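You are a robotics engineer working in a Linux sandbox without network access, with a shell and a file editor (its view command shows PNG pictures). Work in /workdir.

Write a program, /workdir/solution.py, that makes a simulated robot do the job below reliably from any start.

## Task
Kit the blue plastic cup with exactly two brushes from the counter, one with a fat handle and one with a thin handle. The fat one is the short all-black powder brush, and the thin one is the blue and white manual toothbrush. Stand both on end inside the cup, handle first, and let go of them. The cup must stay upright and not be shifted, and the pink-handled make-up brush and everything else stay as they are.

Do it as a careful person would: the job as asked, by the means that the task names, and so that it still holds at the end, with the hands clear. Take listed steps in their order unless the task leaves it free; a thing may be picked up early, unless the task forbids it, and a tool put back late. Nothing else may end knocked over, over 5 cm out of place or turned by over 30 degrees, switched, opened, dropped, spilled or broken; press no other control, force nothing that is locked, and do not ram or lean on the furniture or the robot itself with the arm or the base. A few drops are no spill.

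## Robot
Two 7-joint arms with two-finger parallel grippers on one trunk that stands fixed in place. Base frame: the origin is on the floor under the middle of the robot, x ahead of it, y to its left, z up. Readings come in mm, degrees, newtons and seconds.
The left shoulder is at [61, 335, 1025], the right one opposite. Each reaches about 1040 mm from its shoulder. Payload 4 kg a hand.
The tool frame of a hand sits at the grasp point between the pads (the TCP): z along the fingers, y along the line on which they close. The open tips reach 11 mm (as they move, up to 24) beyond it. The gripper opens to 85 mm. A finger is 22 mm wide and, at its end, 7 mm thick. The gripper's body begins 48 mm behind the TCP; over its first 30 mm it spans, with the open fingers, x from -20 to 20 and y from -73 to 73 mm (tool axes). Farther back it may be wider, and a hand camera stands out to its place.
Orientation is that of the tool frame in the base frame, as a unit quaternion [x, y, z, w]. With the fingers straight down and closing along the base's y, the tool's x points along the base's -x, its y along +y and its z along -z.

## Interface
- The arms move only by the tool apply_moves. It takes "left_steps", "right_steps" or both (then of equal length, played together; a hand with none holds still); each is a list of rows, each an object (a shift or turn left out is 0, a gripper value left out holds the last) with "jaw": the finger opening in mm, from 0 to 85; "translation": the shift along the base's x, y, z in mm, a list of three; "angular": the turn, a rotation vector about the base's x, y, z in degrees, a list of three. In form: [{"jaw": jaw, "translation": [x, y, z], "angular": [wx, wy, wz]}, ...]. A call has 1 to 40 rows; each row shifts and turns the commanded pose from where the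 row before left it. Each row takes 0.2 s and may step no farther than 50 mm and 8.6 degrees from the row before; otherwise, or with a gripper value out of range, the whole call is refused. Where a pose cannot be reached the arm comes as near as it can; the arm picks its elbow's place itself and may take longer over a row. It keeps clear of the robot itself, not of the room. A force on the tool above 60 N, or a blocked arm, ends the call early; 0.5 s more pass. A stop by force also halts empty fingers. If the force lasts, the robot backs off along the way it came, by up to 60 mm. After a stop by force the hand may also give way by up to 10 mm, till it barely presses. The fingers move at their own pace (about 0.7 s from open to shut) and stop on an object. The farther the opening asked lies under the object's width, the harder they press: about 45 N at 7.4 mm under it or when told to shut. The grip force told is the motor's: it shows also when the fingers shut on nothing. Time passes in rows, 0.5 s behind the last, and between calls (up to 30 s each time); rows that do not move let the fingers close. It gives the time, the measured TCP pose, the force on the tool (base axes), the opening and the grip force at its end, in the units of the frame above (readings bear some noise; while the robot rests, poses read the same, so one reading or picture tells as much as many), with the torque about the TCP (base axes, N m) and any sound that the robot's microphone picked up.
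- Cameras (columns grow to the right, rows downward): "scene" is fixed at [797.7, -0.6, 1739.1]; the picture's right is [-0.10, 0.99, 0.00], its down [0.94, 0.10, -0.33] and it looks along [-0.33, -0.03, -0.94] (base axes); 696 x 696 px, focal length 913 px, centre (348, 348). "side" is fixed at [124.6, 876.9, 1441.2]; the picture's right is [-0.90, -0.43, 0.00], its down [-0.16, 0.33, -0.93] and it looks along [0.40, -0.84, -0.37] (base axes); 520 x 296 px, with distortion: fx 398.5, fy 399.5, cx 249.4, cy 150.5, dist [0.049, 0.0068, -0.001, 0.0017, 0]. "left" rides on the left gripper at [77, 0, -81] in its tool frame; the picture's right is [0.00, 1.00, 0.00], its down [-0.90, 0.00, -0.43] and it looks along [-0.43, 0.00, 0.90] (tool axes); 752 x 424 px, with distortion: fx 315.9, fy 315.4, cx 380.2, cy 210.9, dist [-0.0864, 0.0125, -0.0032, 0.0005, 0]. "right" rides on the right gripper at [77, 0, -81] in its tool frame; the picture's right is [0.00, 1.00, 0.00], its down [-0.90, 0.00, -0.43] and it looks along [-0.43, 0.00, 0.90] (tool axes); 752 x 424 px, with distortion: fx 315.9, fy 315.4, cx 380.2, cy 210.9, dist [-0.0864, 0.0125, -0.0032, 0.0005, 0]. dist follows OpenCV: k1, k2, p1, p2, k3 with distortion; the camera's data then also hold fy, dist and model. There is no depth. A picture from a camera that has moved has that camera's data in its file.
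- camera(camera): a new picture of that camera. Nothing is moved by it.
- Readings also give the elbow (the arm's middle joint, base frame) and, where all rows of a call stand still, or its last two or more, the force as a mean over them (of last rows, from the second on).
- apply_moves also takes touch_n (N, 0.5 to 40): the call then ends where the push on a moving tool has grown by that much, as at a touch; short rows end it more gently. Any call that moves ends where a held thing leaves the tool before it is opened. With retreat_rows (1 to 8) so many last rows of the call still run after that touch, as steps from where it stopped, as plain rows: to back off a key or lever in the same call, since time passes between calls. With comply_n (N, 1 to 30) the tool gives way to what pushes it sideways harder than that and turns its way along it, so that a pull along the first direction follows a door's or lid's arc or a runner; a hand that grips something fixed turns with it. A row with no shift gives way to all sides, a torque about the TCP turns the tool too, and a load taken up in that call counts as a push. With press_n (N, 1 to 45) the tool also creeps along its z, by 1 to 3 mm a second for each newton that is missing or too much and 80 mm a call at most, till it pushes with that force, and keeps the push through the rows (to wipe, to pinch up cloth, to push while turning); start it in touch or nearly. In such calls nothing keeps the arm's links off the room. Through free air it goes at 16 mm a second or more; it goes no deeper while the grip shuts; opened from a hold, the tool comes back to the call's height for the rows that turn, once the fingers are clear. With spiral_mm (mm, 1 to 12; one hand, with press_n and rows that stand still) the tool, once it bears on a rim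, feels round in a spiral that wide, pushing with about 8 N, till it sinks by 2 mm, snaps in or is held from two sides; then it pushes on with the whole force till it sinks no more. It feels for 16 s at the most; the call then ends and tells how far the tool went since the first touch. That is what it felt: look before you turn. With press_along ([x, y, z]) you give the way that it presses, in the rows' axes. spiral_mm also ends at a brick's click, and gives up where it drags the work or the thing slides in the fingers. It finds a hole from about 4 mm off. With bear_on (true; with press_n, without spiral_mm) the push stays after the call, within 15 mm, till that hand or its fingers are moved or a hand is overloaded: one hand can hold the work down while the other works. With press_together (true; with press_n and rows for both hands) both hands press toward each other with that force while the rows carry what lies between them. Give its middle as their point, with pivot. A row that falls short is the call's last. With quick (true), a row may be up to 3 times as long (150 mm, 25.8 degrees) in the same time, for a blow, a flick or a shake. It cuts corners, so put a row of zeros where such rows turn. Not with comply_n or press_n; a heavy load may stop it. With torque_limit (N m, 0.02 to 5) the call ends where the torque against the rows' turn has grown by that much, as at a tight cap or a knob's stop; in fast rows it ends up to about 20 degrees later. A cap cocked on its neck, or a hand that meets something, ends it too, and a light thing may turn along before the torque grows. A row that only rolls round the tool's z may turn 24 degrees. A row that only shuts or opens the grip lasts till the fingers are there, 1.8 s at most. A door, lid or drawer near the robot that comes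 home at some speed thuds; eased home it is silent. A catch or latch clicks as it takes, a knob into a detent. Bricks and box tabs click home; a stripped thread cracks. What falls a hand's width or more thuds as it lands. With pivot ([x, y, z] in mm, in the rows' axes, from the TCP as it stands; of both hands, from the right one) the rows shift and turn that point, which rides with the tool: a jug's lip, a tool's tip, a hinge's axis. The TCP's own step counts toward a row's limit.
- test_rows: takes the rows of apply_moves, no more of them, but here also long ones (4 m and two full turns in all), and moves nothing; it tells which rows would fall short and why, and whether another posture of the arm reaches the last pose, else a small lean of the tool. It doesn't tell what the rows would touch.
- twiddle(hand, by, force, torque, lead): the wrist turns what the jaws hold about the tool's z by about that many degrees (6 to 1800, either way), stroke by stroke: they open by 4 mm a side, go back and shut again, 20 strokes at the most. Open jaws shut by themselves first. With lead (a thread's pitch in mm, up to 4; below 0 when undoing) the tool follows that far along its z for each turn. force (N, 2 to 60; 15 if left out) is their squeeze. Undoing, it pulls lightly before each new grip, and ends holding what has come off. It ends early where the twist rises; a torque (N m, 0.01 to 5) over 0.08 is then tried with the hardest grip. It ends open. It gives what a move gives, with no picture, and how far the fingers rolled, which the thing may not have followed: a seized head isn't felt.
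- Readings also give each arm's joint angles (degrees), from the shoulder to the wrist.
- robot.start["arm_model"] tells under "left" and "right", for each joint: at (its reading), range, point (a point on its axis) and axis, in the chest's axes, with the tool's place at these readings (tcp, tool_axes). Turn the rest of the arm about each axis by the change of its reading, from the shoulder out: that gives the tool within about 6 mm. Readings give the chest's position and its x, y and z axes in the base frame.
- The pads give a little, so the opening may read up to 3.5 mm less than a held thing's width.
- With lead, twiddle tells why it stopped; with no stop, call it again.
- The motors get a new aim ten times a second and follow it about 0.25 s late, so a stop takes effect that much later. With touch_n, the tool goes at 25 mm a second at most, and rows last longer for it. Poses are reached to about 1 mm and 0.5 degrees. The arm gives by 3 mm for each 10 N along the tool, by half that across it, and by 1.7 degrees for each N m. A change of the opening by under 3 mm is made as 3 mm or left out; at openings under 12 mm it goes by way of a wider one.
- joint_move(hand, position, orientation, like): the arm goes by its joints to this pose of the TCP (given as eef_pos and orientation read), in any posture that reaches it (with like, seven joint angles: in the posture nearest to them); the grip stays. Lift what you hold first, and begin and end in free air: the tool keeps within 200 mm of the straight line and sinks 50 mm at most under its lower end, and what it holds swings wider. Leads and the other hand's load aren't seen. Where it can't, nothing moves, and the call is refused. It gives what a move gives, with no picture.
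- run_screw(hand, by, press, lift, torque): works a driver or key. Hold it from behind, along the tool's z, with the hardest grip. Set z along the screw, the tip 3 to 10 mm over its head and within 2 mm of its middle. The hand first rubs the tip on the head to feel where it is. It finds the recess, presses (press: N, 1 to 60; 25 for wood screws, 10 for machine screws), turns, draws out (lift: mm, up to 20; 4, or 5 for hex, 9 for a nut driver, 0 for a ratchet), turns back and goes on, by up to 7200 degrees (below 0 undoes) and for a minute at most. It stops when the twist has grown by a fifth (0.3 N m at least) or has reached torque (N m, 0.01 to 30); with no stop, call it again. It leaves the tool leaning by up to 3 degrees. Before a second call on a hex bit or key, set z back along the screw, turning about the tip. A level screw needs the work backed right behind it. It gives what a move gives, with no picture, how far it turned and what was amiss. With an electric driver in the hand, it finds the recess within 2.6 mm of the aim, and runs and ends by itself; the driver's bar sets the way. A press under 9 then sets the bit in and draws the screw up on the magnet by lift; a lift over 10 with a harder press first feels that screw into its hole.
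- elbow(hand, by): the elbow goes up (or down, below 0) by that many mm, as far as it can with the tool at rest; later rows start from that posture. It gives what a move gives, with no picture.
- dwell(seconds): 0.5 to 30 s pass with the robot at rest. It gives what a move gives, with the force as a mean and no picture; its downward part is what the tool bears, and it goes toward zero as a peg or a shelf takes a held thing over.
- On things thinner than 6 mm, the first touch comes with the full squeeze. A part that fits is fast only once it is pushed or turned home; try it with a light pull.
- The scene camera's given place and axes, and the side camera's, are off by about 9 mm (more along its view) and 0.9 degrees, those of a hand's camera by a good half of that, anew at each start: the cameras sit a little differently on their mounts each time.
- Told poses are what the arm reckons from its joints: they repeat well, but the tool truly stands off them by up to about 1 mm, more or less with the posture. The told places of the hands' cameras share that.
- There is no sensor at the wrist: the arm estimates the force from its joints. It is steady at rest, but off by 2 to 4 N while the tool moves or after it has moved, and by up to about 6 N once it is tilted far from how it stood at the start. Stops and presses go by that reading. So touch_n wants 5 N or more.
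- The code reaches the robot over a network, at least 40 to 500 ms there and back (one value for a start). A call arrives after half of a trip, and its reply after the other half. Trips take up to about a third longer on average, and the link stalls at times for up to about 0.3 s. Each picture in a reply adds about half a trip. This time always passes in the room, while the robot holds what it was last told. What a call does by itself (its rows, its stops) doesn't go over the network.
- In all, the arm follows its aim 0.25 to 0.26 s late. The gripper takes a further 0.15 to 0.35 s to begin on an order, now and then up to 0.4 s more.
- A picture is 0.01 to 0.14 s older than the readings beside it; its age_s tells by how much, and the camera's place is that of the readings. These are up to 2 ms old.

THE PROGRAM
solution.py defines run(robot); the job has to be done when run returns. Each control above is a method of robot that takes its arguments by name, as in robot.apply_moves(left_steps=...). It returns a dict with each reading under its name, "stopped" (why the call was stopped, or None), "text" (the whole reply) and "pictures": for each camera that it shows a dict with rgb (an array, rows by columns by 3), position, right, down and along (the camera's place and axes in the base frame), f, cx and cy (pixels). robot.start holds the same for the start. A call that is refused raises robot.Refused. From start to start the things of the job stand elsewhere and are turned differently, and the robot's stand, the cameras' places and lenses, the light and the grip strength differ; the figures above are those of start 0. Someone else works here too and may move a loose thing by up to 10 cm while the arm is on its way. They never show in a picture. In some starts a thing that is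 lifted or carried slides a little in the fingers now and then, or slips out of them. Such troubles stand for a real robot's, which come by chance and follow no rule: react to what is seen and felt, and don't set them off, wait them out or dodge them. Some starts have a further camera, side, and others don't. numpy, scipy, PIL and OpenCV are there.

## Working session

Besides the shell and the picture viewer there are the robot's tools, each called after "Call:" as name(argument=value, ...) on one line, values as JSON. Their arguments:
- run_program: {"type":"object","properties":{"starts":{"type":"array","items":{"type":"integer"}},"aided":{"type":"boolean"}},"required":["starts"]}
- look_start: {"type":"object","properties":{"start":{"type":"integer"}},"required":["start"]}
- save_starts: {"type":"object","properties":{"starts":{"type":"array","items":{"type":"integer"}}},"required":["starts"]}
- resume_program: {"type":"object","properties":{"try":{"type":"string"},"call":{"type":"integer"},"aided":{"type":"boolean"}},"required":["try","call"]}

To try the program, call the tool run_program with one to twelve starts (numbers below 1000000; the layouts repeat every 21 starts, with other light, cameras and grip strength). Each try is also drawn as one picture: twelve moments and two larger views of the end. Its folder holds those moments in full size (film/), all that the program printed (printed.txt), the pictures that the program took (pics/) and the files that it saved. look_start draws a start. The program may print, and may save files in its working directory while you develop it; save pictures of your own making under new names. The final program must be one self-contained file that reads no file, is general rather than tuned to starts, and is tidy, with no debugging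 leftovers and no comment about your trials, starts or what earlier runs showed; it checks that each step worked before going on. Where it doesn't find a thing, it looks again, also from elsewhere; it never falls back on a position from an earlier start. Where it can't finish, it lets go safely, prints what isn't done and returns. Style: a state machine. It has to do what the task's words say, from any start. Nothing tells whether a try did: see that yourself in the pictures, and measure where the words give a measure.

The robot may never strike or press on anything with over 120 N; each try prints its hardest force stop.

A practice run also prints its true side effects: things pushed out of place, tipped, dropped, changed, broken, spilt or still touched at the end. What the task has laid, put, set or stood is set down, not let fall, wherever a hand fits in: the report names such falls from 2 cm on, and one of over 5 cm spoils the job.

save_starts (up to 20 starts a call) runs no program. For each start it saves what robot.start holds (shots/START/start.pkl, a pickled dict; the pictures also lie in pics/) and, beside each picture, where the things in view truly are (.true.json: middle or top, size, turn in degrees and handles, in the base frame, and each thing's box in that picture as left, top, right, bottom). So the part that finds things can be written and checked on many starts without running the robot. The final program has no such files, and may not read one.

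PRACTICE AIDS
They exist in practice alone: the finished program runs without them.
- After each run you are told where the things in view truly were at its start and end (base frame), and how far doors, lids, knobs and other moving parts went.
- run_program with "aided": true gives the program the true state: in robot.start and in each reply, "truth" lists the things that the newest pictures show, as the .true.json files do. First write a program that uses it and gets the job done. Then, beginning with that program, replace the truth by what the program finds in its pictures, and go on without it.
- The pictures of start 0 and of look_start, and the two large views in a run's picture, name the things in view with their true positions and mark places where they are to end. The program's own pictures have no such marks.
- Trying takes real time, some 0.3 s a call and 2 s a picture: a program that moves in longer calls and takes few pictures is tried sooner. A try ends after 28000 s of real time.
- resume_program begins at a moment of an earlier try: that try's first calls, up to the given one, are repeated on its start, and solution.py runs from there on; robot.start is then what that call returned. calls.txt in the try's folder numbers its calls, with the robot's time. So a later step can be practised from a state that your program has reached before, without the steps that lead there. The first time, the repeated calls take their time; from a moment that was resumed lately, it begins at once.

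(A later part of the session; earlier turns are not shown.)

View /workdir/view/m.png

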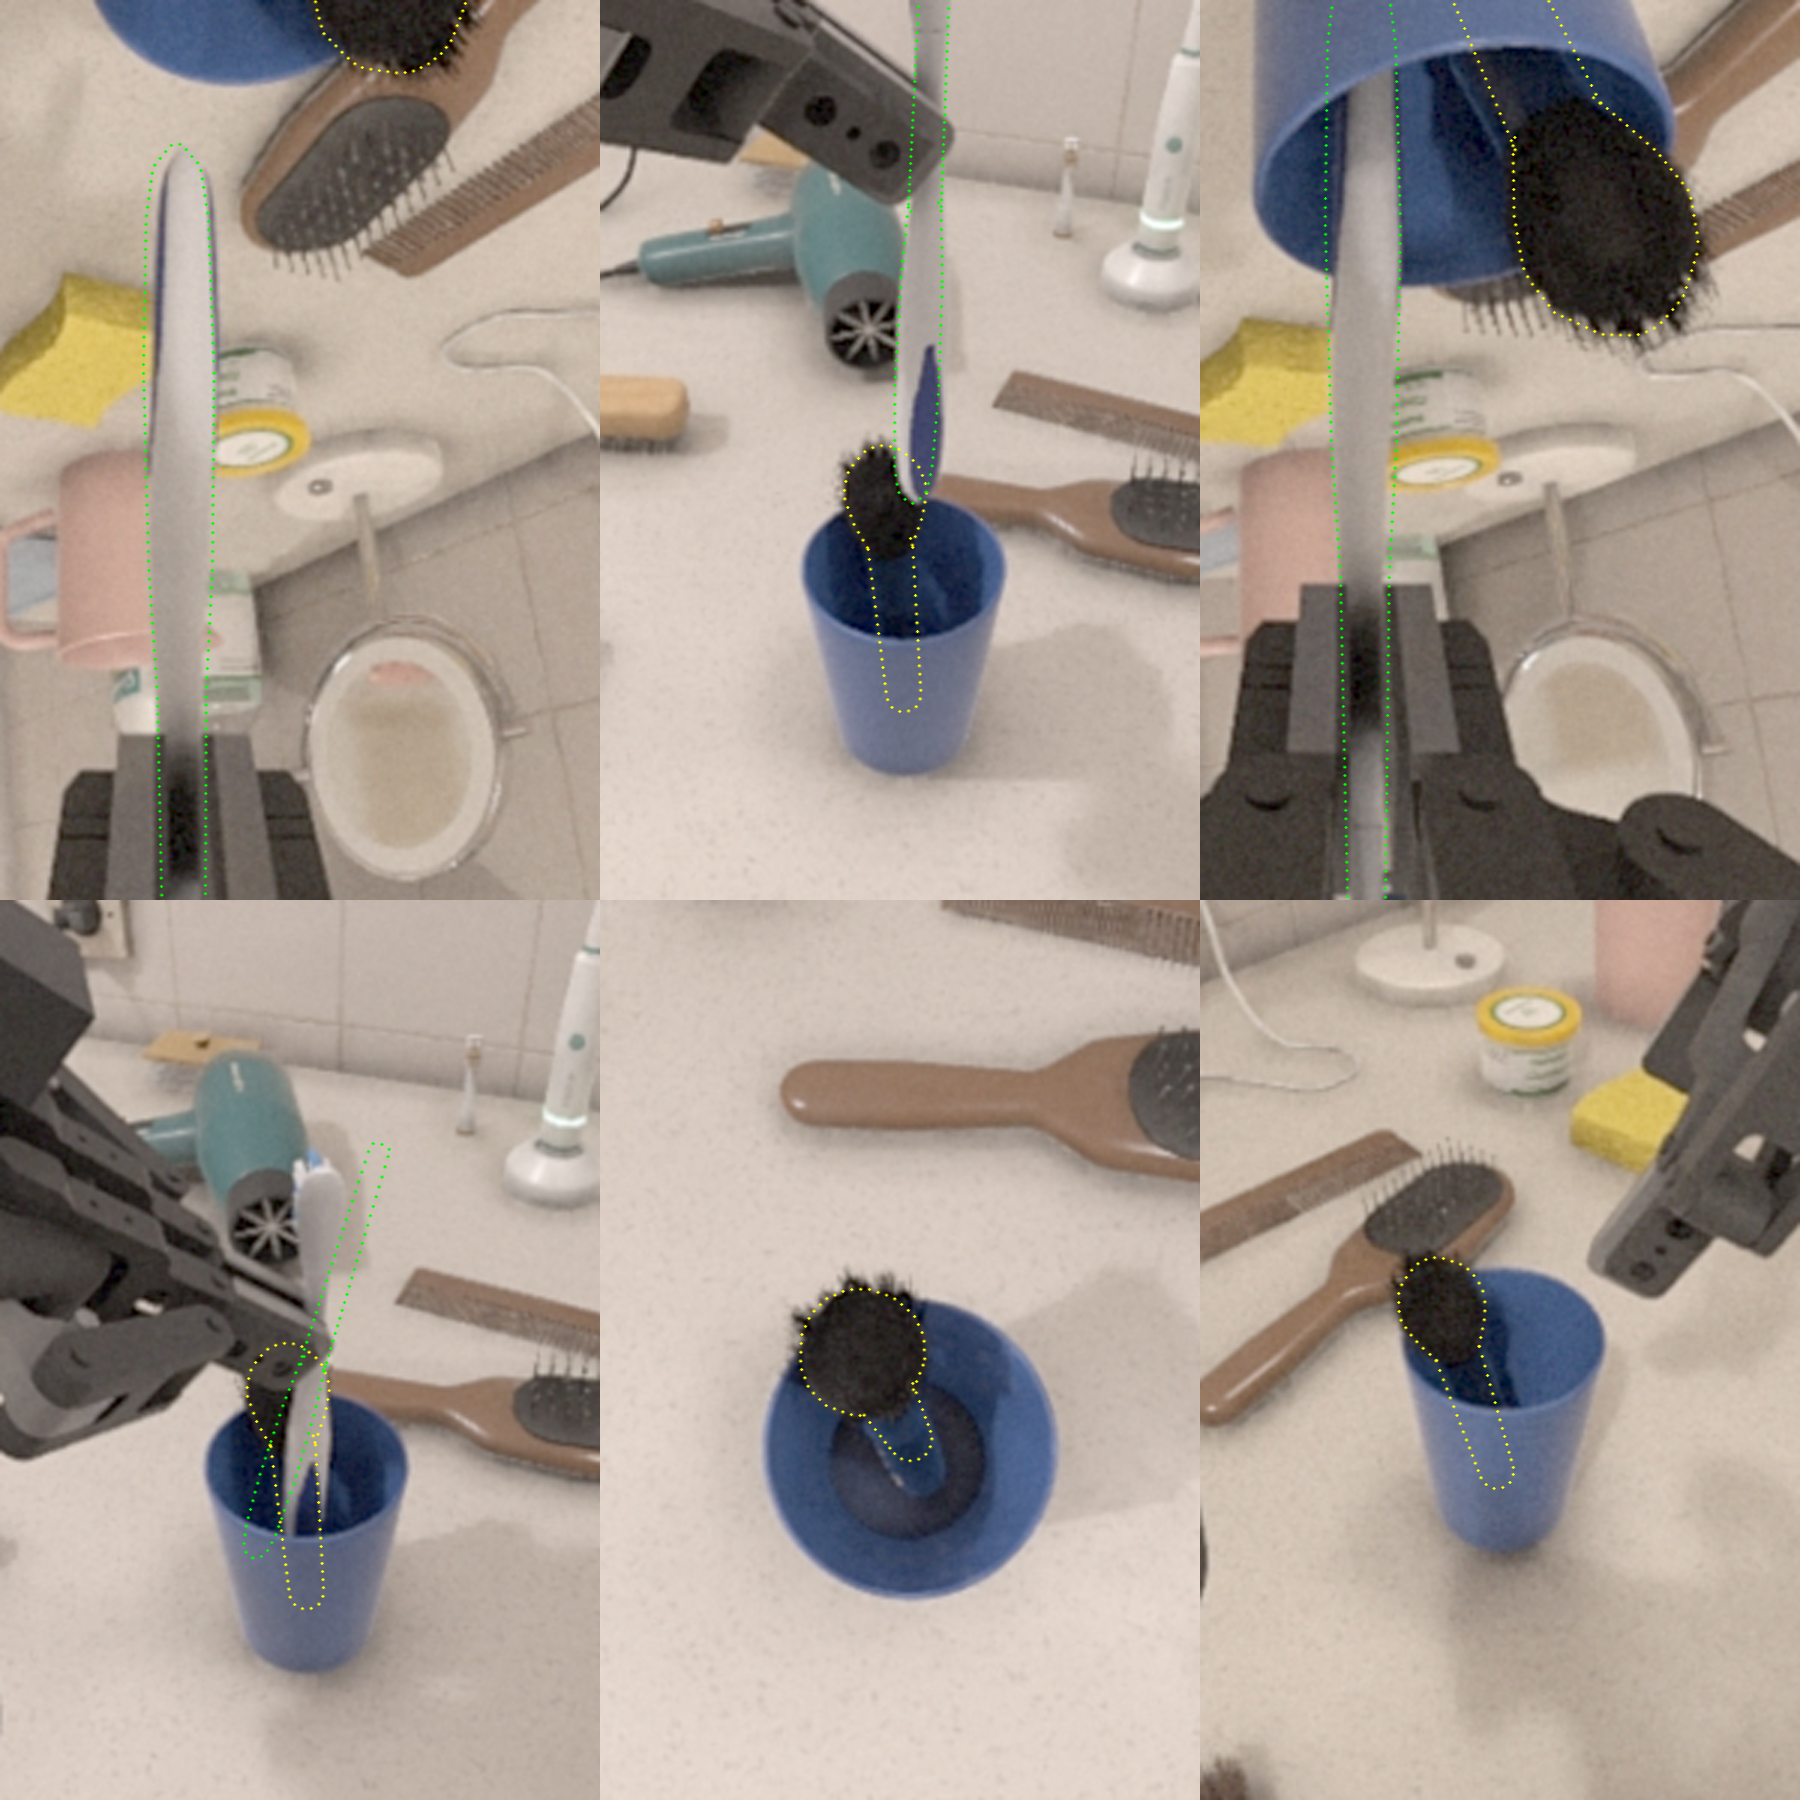

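```bash
cd /workdir; ls; ls src dev runs; wc -l src/*; cat src/a_geometry.py src/b_models.py
```

```text
__pycache__
dev
pics
runs
shots
solution.py
src
start0
view
dev:
base.py
build.sh
cal.pkl
mont.py
replay.py
survey.py
t1.py
t2.pkl
t2.py
t2b.py
t3.py
t4.py
t5.py
t6.py
t7.py
t8.py
t9.py
wrap.py
x1.py
x2.py
x3.py
x4.py
x5.py
x6.py
xlib.py

runs:
003_start0
004_start0
005_start0
006_start10
006_start13
006_start34
007_start15
008_start1
008_start11
008_start14
008_start16
008_start18
008_start19
008_start2
008_start20
008_start3
008_start5
008_start7
008_start8
009_start13
010_start13

src:
a_geometry.py
b_models.py
c_vision.py
d_find.py
e_scene.py
f_plan.py
g_rig.py
h_job.py
   84 src/a_geometry.py
  133 src/b_models.py
  162 src/c_vision.py
  129 src/d_find.py
   79 src/e_scene.py
  216 src/f_plan.py
  125 src/g_rig.py
  393 src/h_job.py
 1321 total
"""Stand the powder brush and the toothbrush, handle first, in the blue cup.

Lengths are in mm and angles in degrees, in the robot's base frame. A pose is a
4 x 4 matrix. A brush's frame has its origin at the end of the handle (the foot)
and its z towards the bristles; the cup's frame sits under the middle of its base.
"""
from collections import Counter, namedtuple
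from copy import copy
from dataclasses import dataclass
from enum import Enum, auto
from functools import lru_cache
from itertools import islice, product

import cv2
import numpy as np
from scipy.spatial import ConvexHull
from scipy.spatial.transform import Rotation

UP = np.array([0.0, 0.0, 1.0])


# ---------------------------------------------------------------- geometry

def unit(vector):
    return vector / (np.linalg.norm(vector, axis=-1, keepdims=True) + 1e-12)


def heading(azimuth):
    return np.array([np.cos(np.radians(azimuth)), np.sin(np.radians(azimuth)), 0.0])


def azimuth_of(vector):
    return float(np.degrees(np.arctan2(vector[1], vector[0])))


def turn(rotation_vector):
    return cv2.Rodrigues(np.radians(np.asarray(rotation_vector, float)))[0]


def turn_between(a, b):
    """The least rotation vector that takes direction a to direction b."""
    axis = np.cross(a, b)
    return unit(axis) * np.degrees(np.arctan2(np.linalg.norm(axis), a @ b))


def pose(position=(0, 0, 0), rotation=np.eye(3)):
    result = np.zeros((*np.shape(position)[:-1], 4, 4))
    result[..., :3, :3], result[..., :3, 3], result[..., 3, 3] = rotation, position, 1
    return result


def moved(frame, points):
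    return np.asarray(points) @ frame[:3, :3].T + frame[:3, 3]


def spread(frames, points):
    """The same points, carried by each of several poses."""
    frames = np.asarray(frames, np.float32)
    return points @ frames[..., :3, :3].swapaxes(-1, -2) + frames[..., None, :3, 3]


def shifted(frame, shift):
    return pose(frame[..., :3, 3] + shift, frame[..., :3, :3])


def distance(a, b):
    return float(np.linalg.norm(a - b))


def turned(frame, pivot, rotation_vector):
    rotation = turn(rotation_vector)
    return pose(pivot - rotation @ pivot, rotation) @ frame


def axis_pose(foot, direction):
    """The pose of a round thing whose axis runs from foot along direction."""
    return pose(foot, turn(turn_between(UP, unit(direction))))


def pointing(azimuth, dip):
    """Tool axes for fingers that point dip degrees under level, with the camera on top."""
    return turn([0, 0, azimuth]) @ turn([0, 90 + dip, 0]) @ turn([0, 0, 180])


# ---------------------------------------------------------------- shapes

def lathe(profile, sides=24):
    """Corner points of a convex round part with (height, radius) pairs as its profile."""
    angles = np.linspace(0, 2 * np.pi, sides, endpoint=False)
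    return np.array([[r * np.cos(a), r * np.sin(a), z] for z, r in profile for a in angles])


def block(x, y, z):
    return np.array(list(product(x, y, z)), float)


def link(start, end, radius, half_width):
    """Corner points of a gripper link between two pins, given as (y, z)."""
    angles = np.linspace(0, 2 * np.pi, 16, endpoint=False)
    return np.array([[x, y + radius * np.cos(a), z + radius * np.sin(a)]
                     for x in (-half_width, half_width) for y, z in (start, end) for a in angles])


def tip_reach(gap):
    """How far the finger tips stand beyond the TCP at this opening."""
    return np.sqrt(57.5 ** 2 - (gap / 2 - 5.7) ** 2) - 33.0


def finger_parts(gap):
    """Convex parts of both fingers, in the tool frame. The first ten show in the hand's camera."""
    face, tip = gap / 2 + 0.15, tip_reach(gap) - 0.7
    inner_pin, outer_pin, root = (face + 8.1, tip - 44.6), (face + 25.8, tip - 50.7), (13.2, -77.5)
    crank = np.radians(33.2) - np.arcsin((gap / 2 - 5.7) / 57.5)
    knuckle = (30.6 + 31.7 * np.cos(crank), -83.5 + 31.7 * np.sin(crank))
    pad_rim = ((10.9, 37.4), (10.9, 4.4), (9.6, 1.3), (6.5, 0))
    bone_rim = ((6, 5), (13.4, 8.3), (6, 44), (13.4, 44))
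    finger = [
        np.array([[side * x, y, tip - back] for x, back in pad_rim
                  for side in (-1, 1) for y in (face, face + 6.6)]),
        np.array([[x, face + y, tip - back] for y, back in bone_rim for x in (-7.2, 7.2)]),
        link(inner_pin, outer_pin, 6.8, 6),
        link(inner_pin, root, 6.1, 11.5),
        link(outer_pin, knuckle, 5.8, 12.2),
        link(np.average([inner_pin, root], 0, (0.55, 0.45)), root, 6, 19.5),
        link(knuckle, (30.6, -83.5), 7, 7),
    ]
    return [part * (1, side, 1) for part in finger for side in (1, -1)]


HAND_PARTS = [
    block((-18, 18), (-42, 42), (-95, -63)),          # palm
    lathe([(-85, 38), (-130, 46), (-340, 46)], 12),   # housing and wrist
    block((62, 98), (-25, 25), (-108, -72)),          # camera
    block((35, 75), (-7, 7), (-122, -90)),            # its bracket
    block((35, 82), (-45, 45), (-168, -140)),         # sensor housing behind the camera
    block((-56, -33), (-18, 18), (-125, -81)),        # box opposite the camera
]


def pad_corners(gap):
    """Both pads as plain blocks, which is how they meet things."""
    return [block((-11, 11), (side * gap / 2, side * (gap / 2 + 7)), (tip_reach(gap) - 37.5, tip_reach(gap)))
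            for side in (1, -1)]


@lru_cache(maxsize=None)
def hand_points(gap):
    """Points on the hand's surface in the tool frame, dense at the tips and sparse at the wrist."""
    points = []
    for part in pad_corners(gap) + finger_parts(gap)[2:] + HAND_PARTS:
        for a, b, c in part[ConvexHull(part).simplices]:
            steps = int(max(np.linalg.norm(b - a), np.linalg.norm(c - a)) / 4) + 1
            i, j = np.tril_indices(steps + 1)
            points.append(a + np.outer(i - j, b - a) / steps + np.outer(j, c - a) / steps)
    points = np.vstack(points)
    spacing = np.select([points[:, 2] > z for z in (-30, -90, -170)], (4, 9, 18), 36)[:, None]
    cells = np.hstack([np.floor(points / spacing), spacing])
    outermost = np.argsort(-np.linalg.norm(points[:, :2], axis=1))
    kept = outermost[np.unique(cells[outermost], axis=0, return_index=True)[1]]
    return np.vstack([points[kept], *pad_corners(gap)]).astype(np.float32)


CAMERA_IN_TOOL = pose((76.7, 0.3, -81.2), turn([0, -25.5, 0]) @ turn([0, 0, 90]))

CUP_HEIGHT, CUP_FLOOR, CUP_WALL = 100.0, 4.0, 3.0
CUP_BASE_RADIUS, CUP_RIM_RADIUS = 27.7, 36.0
CUP_PARTS = [lathe([(-1, CUP_BASE_RADIUS - 2), (2, CUP_BASE_RADIUS), (CUP_HEIGHT, CUP_RIM_RADIUS)], 60)]
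CUP_MOUTH = lathe([(CUP_HEIGHT, CUP_RIM_RADIUS - CUP_WALL)], 60)


@dataclass(eq=False)
class Brush:
    """What is known of one kind of brush, and how it is best held."""
    name: str
    sections: tuple      # (station, radius) profiles of its convex parts, from the foot on
    rest: tuple          # height of its axis over the counter at the foot and at the tip
    lying_map: str       # the picture map in which it stands out on the counter
    raised_map: str      # the same against any background
    levels: tuple        # the least that its handle and its head read in lying_map
    stations: tuple      # where the pads may end, best first
    dip: float           # best slope of the fingers as they take it
    lean: float          # best lean away from the hand as it is let go in the cup
    widths: tuple        # range of the finger gap while it is held
    opening: float       # finger gap for taking it
    release: float       # finger gap for letting go in the cup

    def __post_init__(self):
        self.parts = [lathe(section, 16) for section in self.sections]
        self.profile = np.vstack(self.sections).T
        self.length = self.profile[0, -1]
        stations = np.linspace(0, self.length, 36)
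        self.spine, self.radii = np.outer(stations, UP), self.radius(stations)

    def radius(self, station):
        return np.interp(station, *self.profile)

    def lying(self, middle, azimuth, counter):
        """Its pose on the counter, with the bristles towards azimuth."""
        half = heading(azimuth) * self.length / 2
        centre = np.array([middle[0], middle[1], counter])
        foot, tip = centre - half + self.rest[0] * UP, centre + half + self.rest[1] * UP
        return axis_pose(foot, tip - foot)


POWDER_BRUSH = Brush(
    name='powder brush',
    sections=(((0, 4.5), (2, 6.5), (5, 7.4), (86, 8.6)),
              ((86, 8.6), (100, 13.5), (110, 15.5), (118, 13.5), (125, 8), (128, 3))),
    rest=(8.0, 16.0), lying_map='black', raised_map='black', levels=(0.35, 0.6),
    stations=(87, 80, 70, 55), dip=40, lean=12, widths=(14, 24), opening=38, release=24)
TOOTHBRUSH = Brush(
    name='toothbrush',
    sections=(((0, 1.5), (5, 4.4), (15, 5.5), (45, 5.9), (80, 5.0), (100, 3.7)),
              ((100, 3.7), (120, 3.0), (173, 2.4))),
    rest=(6.5, 6.5), lying_map='blue', raised_map='colour', levels=(0.1, 0.6),
    stations=(128, 135, 118, 95, 70, 50), dip=48, lean=4, widths=(2.5, 17), opening=27, release=20)
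BRUSHES = (POWDER_BRUSH, TOOTHBRUSH)
```

```bash
cd /workdir; cat src/c_vision.py src/d_find.py
```

```text
# ---------------------------------------------------------------- vision

class View:
    """One picture, with its camera's pose and the maps that things are found in."""

    def __init__(self, picture, correction=np.eye(4)):
        axes = np.column_stack([picture['right'], picture['down'], picture['along']])
        self.frame = pose(picture['position'], Rotation.from_matrix(axes).as_matrix()) @ correction
        self.to_camera = np.linalg.inv(self.frame)
        self.focal = np.array([picture['f'], picture.get('fy', picture['f'])])
        self.centre = np.array([picture['cx'], picture['cy']]) - 0.5
        self.lens = np.array(picture.get('dist', np.zeros(5)), float)
        rgb = cv2.GaussianBlur(np.asarray(picture['rgb'], np.float32), (0, 0), 0.7)
        pixels = rgb[::4, ::4].reshape(-1, 3)
        bright = pixels[pixels.sum(1) >= np.percentile(pixels.sum(1), 70)]
        self.rgb = rgb / np.maximum(np.median(bright, 0), 1)
        red, green, blue = cv2.split(self.rgb)
        light = self.rgb.mean(2)
        blueness = (blue - red) / (light + 0.2)
        self.maps = {
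            'dark': 1 - light,
            'cup': blueness,
            'blue': 3 * blueness,
            'black': 1 - np.sqrt(self.rgb.max(2)) - np.clip(blueness, 0, 0.5),
            'colour': cv2.merge([light, 2 * blueness, 2 * (green - light) / (light + 0.2)]),
        }
        self.clear = np.ones(rgb.shape[:2], np.float32)

    def project(self, points):
        """Where points fall, in pixels from the middle of a picture free of distortion."""
        local = moved(self.to_camera, points)
        return self.focal * local[..., :2] / np.maximum(local[..., 2:], 5.0)

    def distort(self, spots):
        x, y = np.moveaxis(spots / self.focal, -1, 0)
        k1, k2, p1, p2, k3 = self.lens
        r2 = np.minimum(x * x + y * y, 3)
        gain = 1 + r2 * (k1 + r2 * (k2 + r2 * k3))
        bent = [x * gain + 2 * p1 * x * y + p2 * (r2 + 2 * x * x),
                y * gain + 2 * p2 * x * y + p1 * (r2 + 2 * y * y)]
        return np.clip(np.stack(bent, -1) * self.focal + self.centre, -5000, 5000)

    def sample(self, image, spots):
        """The image's values at a 2-D array of projected spots; 0 outside the picture."""
        return cv2.remap(image, self.distort(spots).astype(np.float32), None, cv2.INTER_LINEAR)

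    def ray(self, pixel):
        matrix = np.array([[self.focal[0], 0, self.centre[0]], [0, self.focal[1], self.centre[1]], [0, 0, 1]])
        spot = cv2.undistortPoints(np.array([[pixel]], float), matrix, self.lens).ravel()
        return unit(self.frame[:3, :3] @ np.append(spot, 1))

    def cover(self, parts, frame, margin=0):
        """The mask of what these convex parts cover in the picture, and of margin pixels round it."""
        mask = np.zeros(self.clear.shape, np.uint8)
        for part in parts:
            points = moved(frame, part)
            if moved(self.to_camera, points)[:, 2].max() < 30:
                continue
            hull = cv2.convexHull(self.project(points).astype(np.float32))[:, 0]
            rim = np.linspace(hull, np.roll(hull, -1, 0), 6, endpoint=False, axis=1).reshape(-1, 2)
            cv2.fillPoly(mask, [self.distort(rim).round().astype(np.int32)], 1)
        return cv2.dilate(mask, disc(margin)) > 0

    def without(self, mask):
        """The same view, with the masked pixels not to be trusted."""
        view = copy(self)
        view.clear = self.clear * ~mask
        return view


def disc(radius):
    return cv2.getStructuringElement(cv2.MORPH_ELLIPSE, (2 * radius + 1, 2 * radius + 1))


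def outline(view, parts, frame, spacing=4.0):
    """Points on the silhouette of a set of convex parts, and its outward normals in the picture."""
    rims = []
    for part in parts:
        spots = view.project(moved(frame, part))
        corners = cv2.convexHull(spots.astype(np.float32), returnPoints=False)[:, 0]
        sides = np.roll(spots[corners], -1, 0) - spots[corners]
        lengths = np.linalg.norm(sides, axis=1) + 1e-9
        normals = sides[:, ::-1] * (1, -1) / lengths[:, None]
        ends = np.cumsum(lengths)
        along = np.arange(spacing / 2, ends[-1], max(spacing, ends[-1] / 300))
        side = np.searchsorted(ends, along)
        back = ((ends[side] - along) / lengths[side])[:, None]
        points = part[corners[side]] * back + part[np.roll(corners, -1)[side]] * (1 - back)
        rims.append((points, normals[side], normals, np.sum(normals * spots[corners], 1)))
    points, normals = np.vstack([rim[0] for rim in rims]), np.vstack([rim[1] for rim in rims])
    outside = view.project(moved(frame, points)) + 2 * normals
    free = np.all([(outside @ rim[2].T > rim[3]).any(1) for rim in rims], 0)
    return points[free], normals[free]


def find_edges(view, parts, frame, channel, reach):
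    """Search across the visible outline for steps in a map.

    Gives the outline's points and normals, how far out each step lies, and which were found.
    """
    points, normals = outline(view, parts, frame)
    spots = view.project(moved(frame, points))
    if len(points):
        seen = view.sample(view.clear, spots[:, None] + np.array([[-2], [2]]) * normals[:, None]).min(1) > 0.99
        points, normals, spots = points[seen], normals[seen], spots[seen]
    if not len(points):
        return points, normals, np.zeros(0), np.zeros(0, bool)
    offsets = np.arange(-reach - 2, reach + 2.1, 0.5)
    lines = spots[:, None] + offsets[:, None] * normals[:, None]
    tangents = normals[:, None, ::-1] * (1, -1)
    values = np.mean([view.sample(view.maps[channel], lines + t * tangents) for t in (-1.5, 0, 1.5)], 0)
    clear = view.sample(view.clear, lines) > 0.99
    steps = values[:, :-6] - values[:, 6:]
    if steps.ndim == 3:
        steps = np.linalg.norm(steps, axis=2)
    steps = steps * clear[:, :-6] * clear[:, 6:]
    offsets = offsets[3:-3]
    rows = np.arange(len(points))
    best = 1 + np.argmax((steps * np.exp(-0.5 * (offsets / (reach + 1)) ** 2))[:, 1:-1], 1)
    before, peak, after = (steps[rows, best + k] for k in (-1, 0, 1))
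    fine = np.clip(0.5 * (before - after) / np.minimum(before - 2 * peak + after, -1e-6), -1, 1)
    return points, normals, offsets[best] + 0.5 * fine, peak > 0.1


Fit = namedtuple('Fit', 'values frame share count')


def fit_outline(sightings, channel, place, start, sigma, reaches=(10, 6, 3, 2), prior=None):
    """Fit the pose place(values) so that the parts' outlines lie on edges in the pictures.

    sightings are (view, parts) pairs. The values are held to prior (else to start) within
    sigma. The result tells how many of the visible outline points, and what share, fit well.
    """
    values, sigma = np.array(start, float), np.array(sigma, float)
    prior = values.copy() if prior is None else prior
    for reach in reaches:
        frame = place(values)
        nearby = [place(values + 0.01 * step) for step in np.eye(len(values))]
        slopes, misses, visible = [], [], 0
        for view, parts in sightings:
            points, normals, offsets, found = find_edges(view, parts, frame, channel, reach)
            points, normals, visible = points[found], normals[found], visible + len(found)
            spots = view.project(moved(frame, points))
            slopes.append(np.column_stack(
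                [np.sum((view.project(moved(f, points)) - spots) * normals, 1) / 0.01 for f in nearby]))
            misses.append(offsets[found])
        slopes, misses = np.vstack(slopes), np.concatenate(misses)
        change = np.zeros(len(values))
        for scale in (reach, reach / 2, reach / 4, reach / 4):
            weights = 0.3 / (1 + ((misses - slopes @ change) / scale) ** 2) ** 2
            change = np.linalg.solve(slopes.T @ (slopes * weights[:, None]) + np.diag(sigma ** -2),
                                     slopes.T @ (weights * misses) + (prior - values) / sigma ** 2)
        values += change
    count = int(np.sum(np.abs(misses - slopes @ change) < 1.5))
    return Fit(values, place(values), count / max(visible, 1), count)


def best_fit(sightings, channel, place, starts, sigma, reaches=(10, 6, 3, 2), prior=None):
    fits = [fit_outline(sightings, channel, place, start, sigma, reaches, prior) for start in starts]
    return max(fits, key=lambda fit: fit.share * fit.count)




# ---------------------------------------------------------------- finding things

CELL = 2.0
GRID = np.stack(np.meshgrid(np.arange(440, 1120, CELL), np.arange(-660, 660, CELL), indexing='ij'), -1)


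def mount_correction(shots):
    """How a hand's camera sits off its told place, from (picture, finger gap) pairs; or None."""
    sightings = []
    for picture, gap in shots:
        view = View(picture)
        view.to_camera = np.eye(4)
        sightings.append((view, finger_parts(gap)[:10]))
    tool = np.linalg.inv(CAMERA_IN_TOOL)
    starts = [(x, y, z, 0, 0, 0) for x, y, z in product((-4, 4), (-4, 4), (-10, 0, 10))]
    fit = best_fit(sightings, 'dark', lambda v: pose(v[:3], turn(v[3:])) @ tool, starts,
                   (3.5, 3.5, 7, 0.3, 0.3, 0.3), (20, 12, 8, 5, 3, 2, 2), np.zeros(6))
    return np.linalg.inv(fit.frame @ CAMERA_IN_TOOL) if fit.share > 0.5 else None


def find_cup(views, counter=None):
    """The middle of the upright cup's base, or None. Its height is measured unless given."""
    starts = []
    for view in views:
        mask = cv2.morphologyEx(np.uint8(view.maps['cup'] * view.clear > 0.3), cv2.MORPH_OPEN, disc(3))
        _, _, stats, middles = cv2.connectedComponentsWithStats(mask)
        for area, middle in sorted(zip(stats[1:, 4], map(tuple, middles[1:])))[-2:]:
            origin, ray = view.frame[:3, 3], view.ray(middle)
            if area < 800 or ray[2] > -0.1:
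                continue
            if counter is None:
                seen = view.cover(CUP_PARTS, pose(origin + 300 * ray - UP * CUP_HEIGHT / 2)).sum()
                ranges = 300 * np.sqrt(seen / area) * np.array([1, 0.9, 0.8])
                starts += [origin + r * ray - UP * CUP_HEIGHT / 2 for r in ranges]
            else:
                base = origin + ray * (counter + CUP_HEIGHT / 2 - origin[2]) / ray[2] - UP * CUP_HEIGHT / 2
                starts += [base + shift for shift in ([0, 0, 0], *(20 * heading(a) for a in range(0, 360, 90)))]
    if not starts:
        return None
    fit = best_fit([(view, CUP_PARTS) for view in views], 'cup', pose, starts,
                   (30, 30, 30 if counter is None else 0.5), (24, 12, 6, 3, 3))
    return fit.values if fit.share > 0.6 and fit.count > 30 else None


def from_above(view, image, height):
    """An image laid out on the grid at this height, and where on the grid it can be trusted."""
    spots = view.project(np.dstack([GRID, np.full(GRID.shape[:2], height)]))
    return view.sample(image, spots), view.sample(view.clear, spots) > 0.99


def lying_template(brush, azimuth):
    """A filter that gives the contrast between a lying brush's area and its surroundings."""
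    half = int(brush.length / 2 / CELL) + 6
    x, y = np.mgrid[-half:half + 1, -half:half + 1] * CELL
    cos, sin, _ = heading(azimuth)
    station, across = x * cos + y * sin + brush.length / 2, np.abs(y * cos - x * sin)
    off = np.maximum(across - brush.radius(station), np.abs(station - brush.length / 2) - brush.length / 2)
    inside, around = off <= 0, (off > 3) & (off < 10)
    return np.float32(inside / inside.sum() - around / around.sum())


def colour_levels(views, brush, frame):
    """How strongly a lying brush's handle, and the most marked part of its head, show in its map."""
    handle = moved(frame, brush.spine[brush.spine[:, 2] < 0.6 * brush.length])
    head = moved(frame, block(*[np.linspace(-12, 12, 13)] * 3) + UP * (brush.length - 13))
    levels = [[np.percentile(view.sample(view.maps[brush.lying_map] * view.clear, view.project(points[None])), share)
               for points, share in ((handle, 60), (head, 97))] for view in views]
    return np.max(levels, 0)


def find_lying(views, brush, counter):
    """The pose of the brush where it lies on the counter, or None."""
    layers = [from_above(view, view.maps[brush.lying_map], counter + np.mean(brush.rest)) for view in views]
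    seen = np.sum([trusted for _, trusted in layers], 0)
    plan = np.float32(np.sum([image * trusted for image, trusted in layers], 0) / np.maximum(seen, 1))
    ridges = cv2.morphologyEx(cv2.GaussianBlur(np.clip(plan, -0.1, 0.7), (0, 0), 0.7), cv2.MORPH_TOPHAT, disc(12))
    azimuths = np.arange(0, 360, 5)
    scores = np.array([cv2.filter2D(ridges, -1, lying_template(brush, a)) for a in azimuths])
    best = scores.max(0)
    peaks = np.argwhere((best == cv2.dilate(best, disc(15))) & (best > 0.06))
    fits = []
    for i, j in sorted(peaks, key=lambda peak: -best[tuple(peak)])[:4]:
        for azimuth in azimuths[scores[:, i, j].argmax()] + np.array([0, 180]):
            starts = [(*(GRID[i, j] + slide * heading(azimuth)[:2]), azimuth, counter) for slide in (-12, 0, 12)]
            fit = best_fit([(view, brush.parts) for view in views], brush.lying_map,
                           lambda v: brush.lying(v[:2], v[2], v[3]), starts, (10, 10, 5, 0.5), (8, 6, 4, 4))
            if fit.share > 0.55 and fit.count > 35 and np.all(colour_levels(views, brush, fit.frame) > brush.levels):
                fits.append((fit.share * best[i, j], fit.frame))
    return max(fits, key=lambda entry: entry[0])[1] if fits else None


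def lies_at(view, brush, lying):
    """Whether the brush still lies in this pose."""
    fit = fit_outline([(view, brush.parts)], brush.lying_map, lambda v: shifted(lying, v), (0, 0, 0),
                      (3, 3, 1), (10, 6, 5))
    return fit.share > 0.4 and np.linalg.norm(fit.values) < 5


def find_held(views, brush, tool, held, turns=range(-48, 49, 6)):
    """The brush's pose in the tool frame, searched round the pose held; or None."""
    station = (held[:3, 2] @ (UP * 15 - held[:3, 3]))
    pivot = moved(held, UP * station)

    def place(values):
        frame = turned(held, pivot, (values[0], values[1], values[2]))
        return tool @ shifted(frame, frame[:3, :3] @ UP * values[3] + values[4:7])

    starts = [(0, angle, 0, slide, 0, 0, 0) for angle in turns for slide in (-9, 0, 9)]
    fit = best_fit([(view, brush.parts) for view in views], brush.raised_map, place, starts,
                   (1.5, 20, 1.5, 10, 3, 0.7, 3), (7, 5, 4, 4), np.zeros(7))
    return np.linalg.inv(tool) @ fit.frame if fit.share > 0.5 and fit.count > 25 else None


def find_standing(views, brush, cup, expected):
    """The brush's pose where it stands on its foot in the cup, or None."""
    def place(values):
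        foot = cup + (values[0], values[1], CUP_FLOOR + values[4])
        return axis_pose(foot, cup + (values[2], values[3], CUP_HEIGHT) - foot)

    foot = (expected[:3, 3] - cup)[:2]
    rims = [(CUP_RIM_RADIUS - CUP_WALL - brush.radius(CUP_HEIGHT)) * heading(a)[:2] for a in range(0, 360, 15)]
    starts = [(*start, *rim, 0) for rim in rims for start in (foot, -0.6 * rim)]
    starts.append((*foot, *(moved(expected, UP * CUP_HEIGHT) - cup)[:2], 0))
    fit = best_fit([(view, brush.parts) for view in views], brush.raised_map, place, starts,
                   (8, 8, 10, 10, 1.5), (8, 5, 4, 4))
    inside = np.hypot(*fit.values[:2]) < CUP_BASE_RADIUS and np.hypot(*fit.values[2:4]) < CUP_RIM_RADIUS
    return fit.frame if inside and fit.share > 0.45 and fit.count > 25 else None
```

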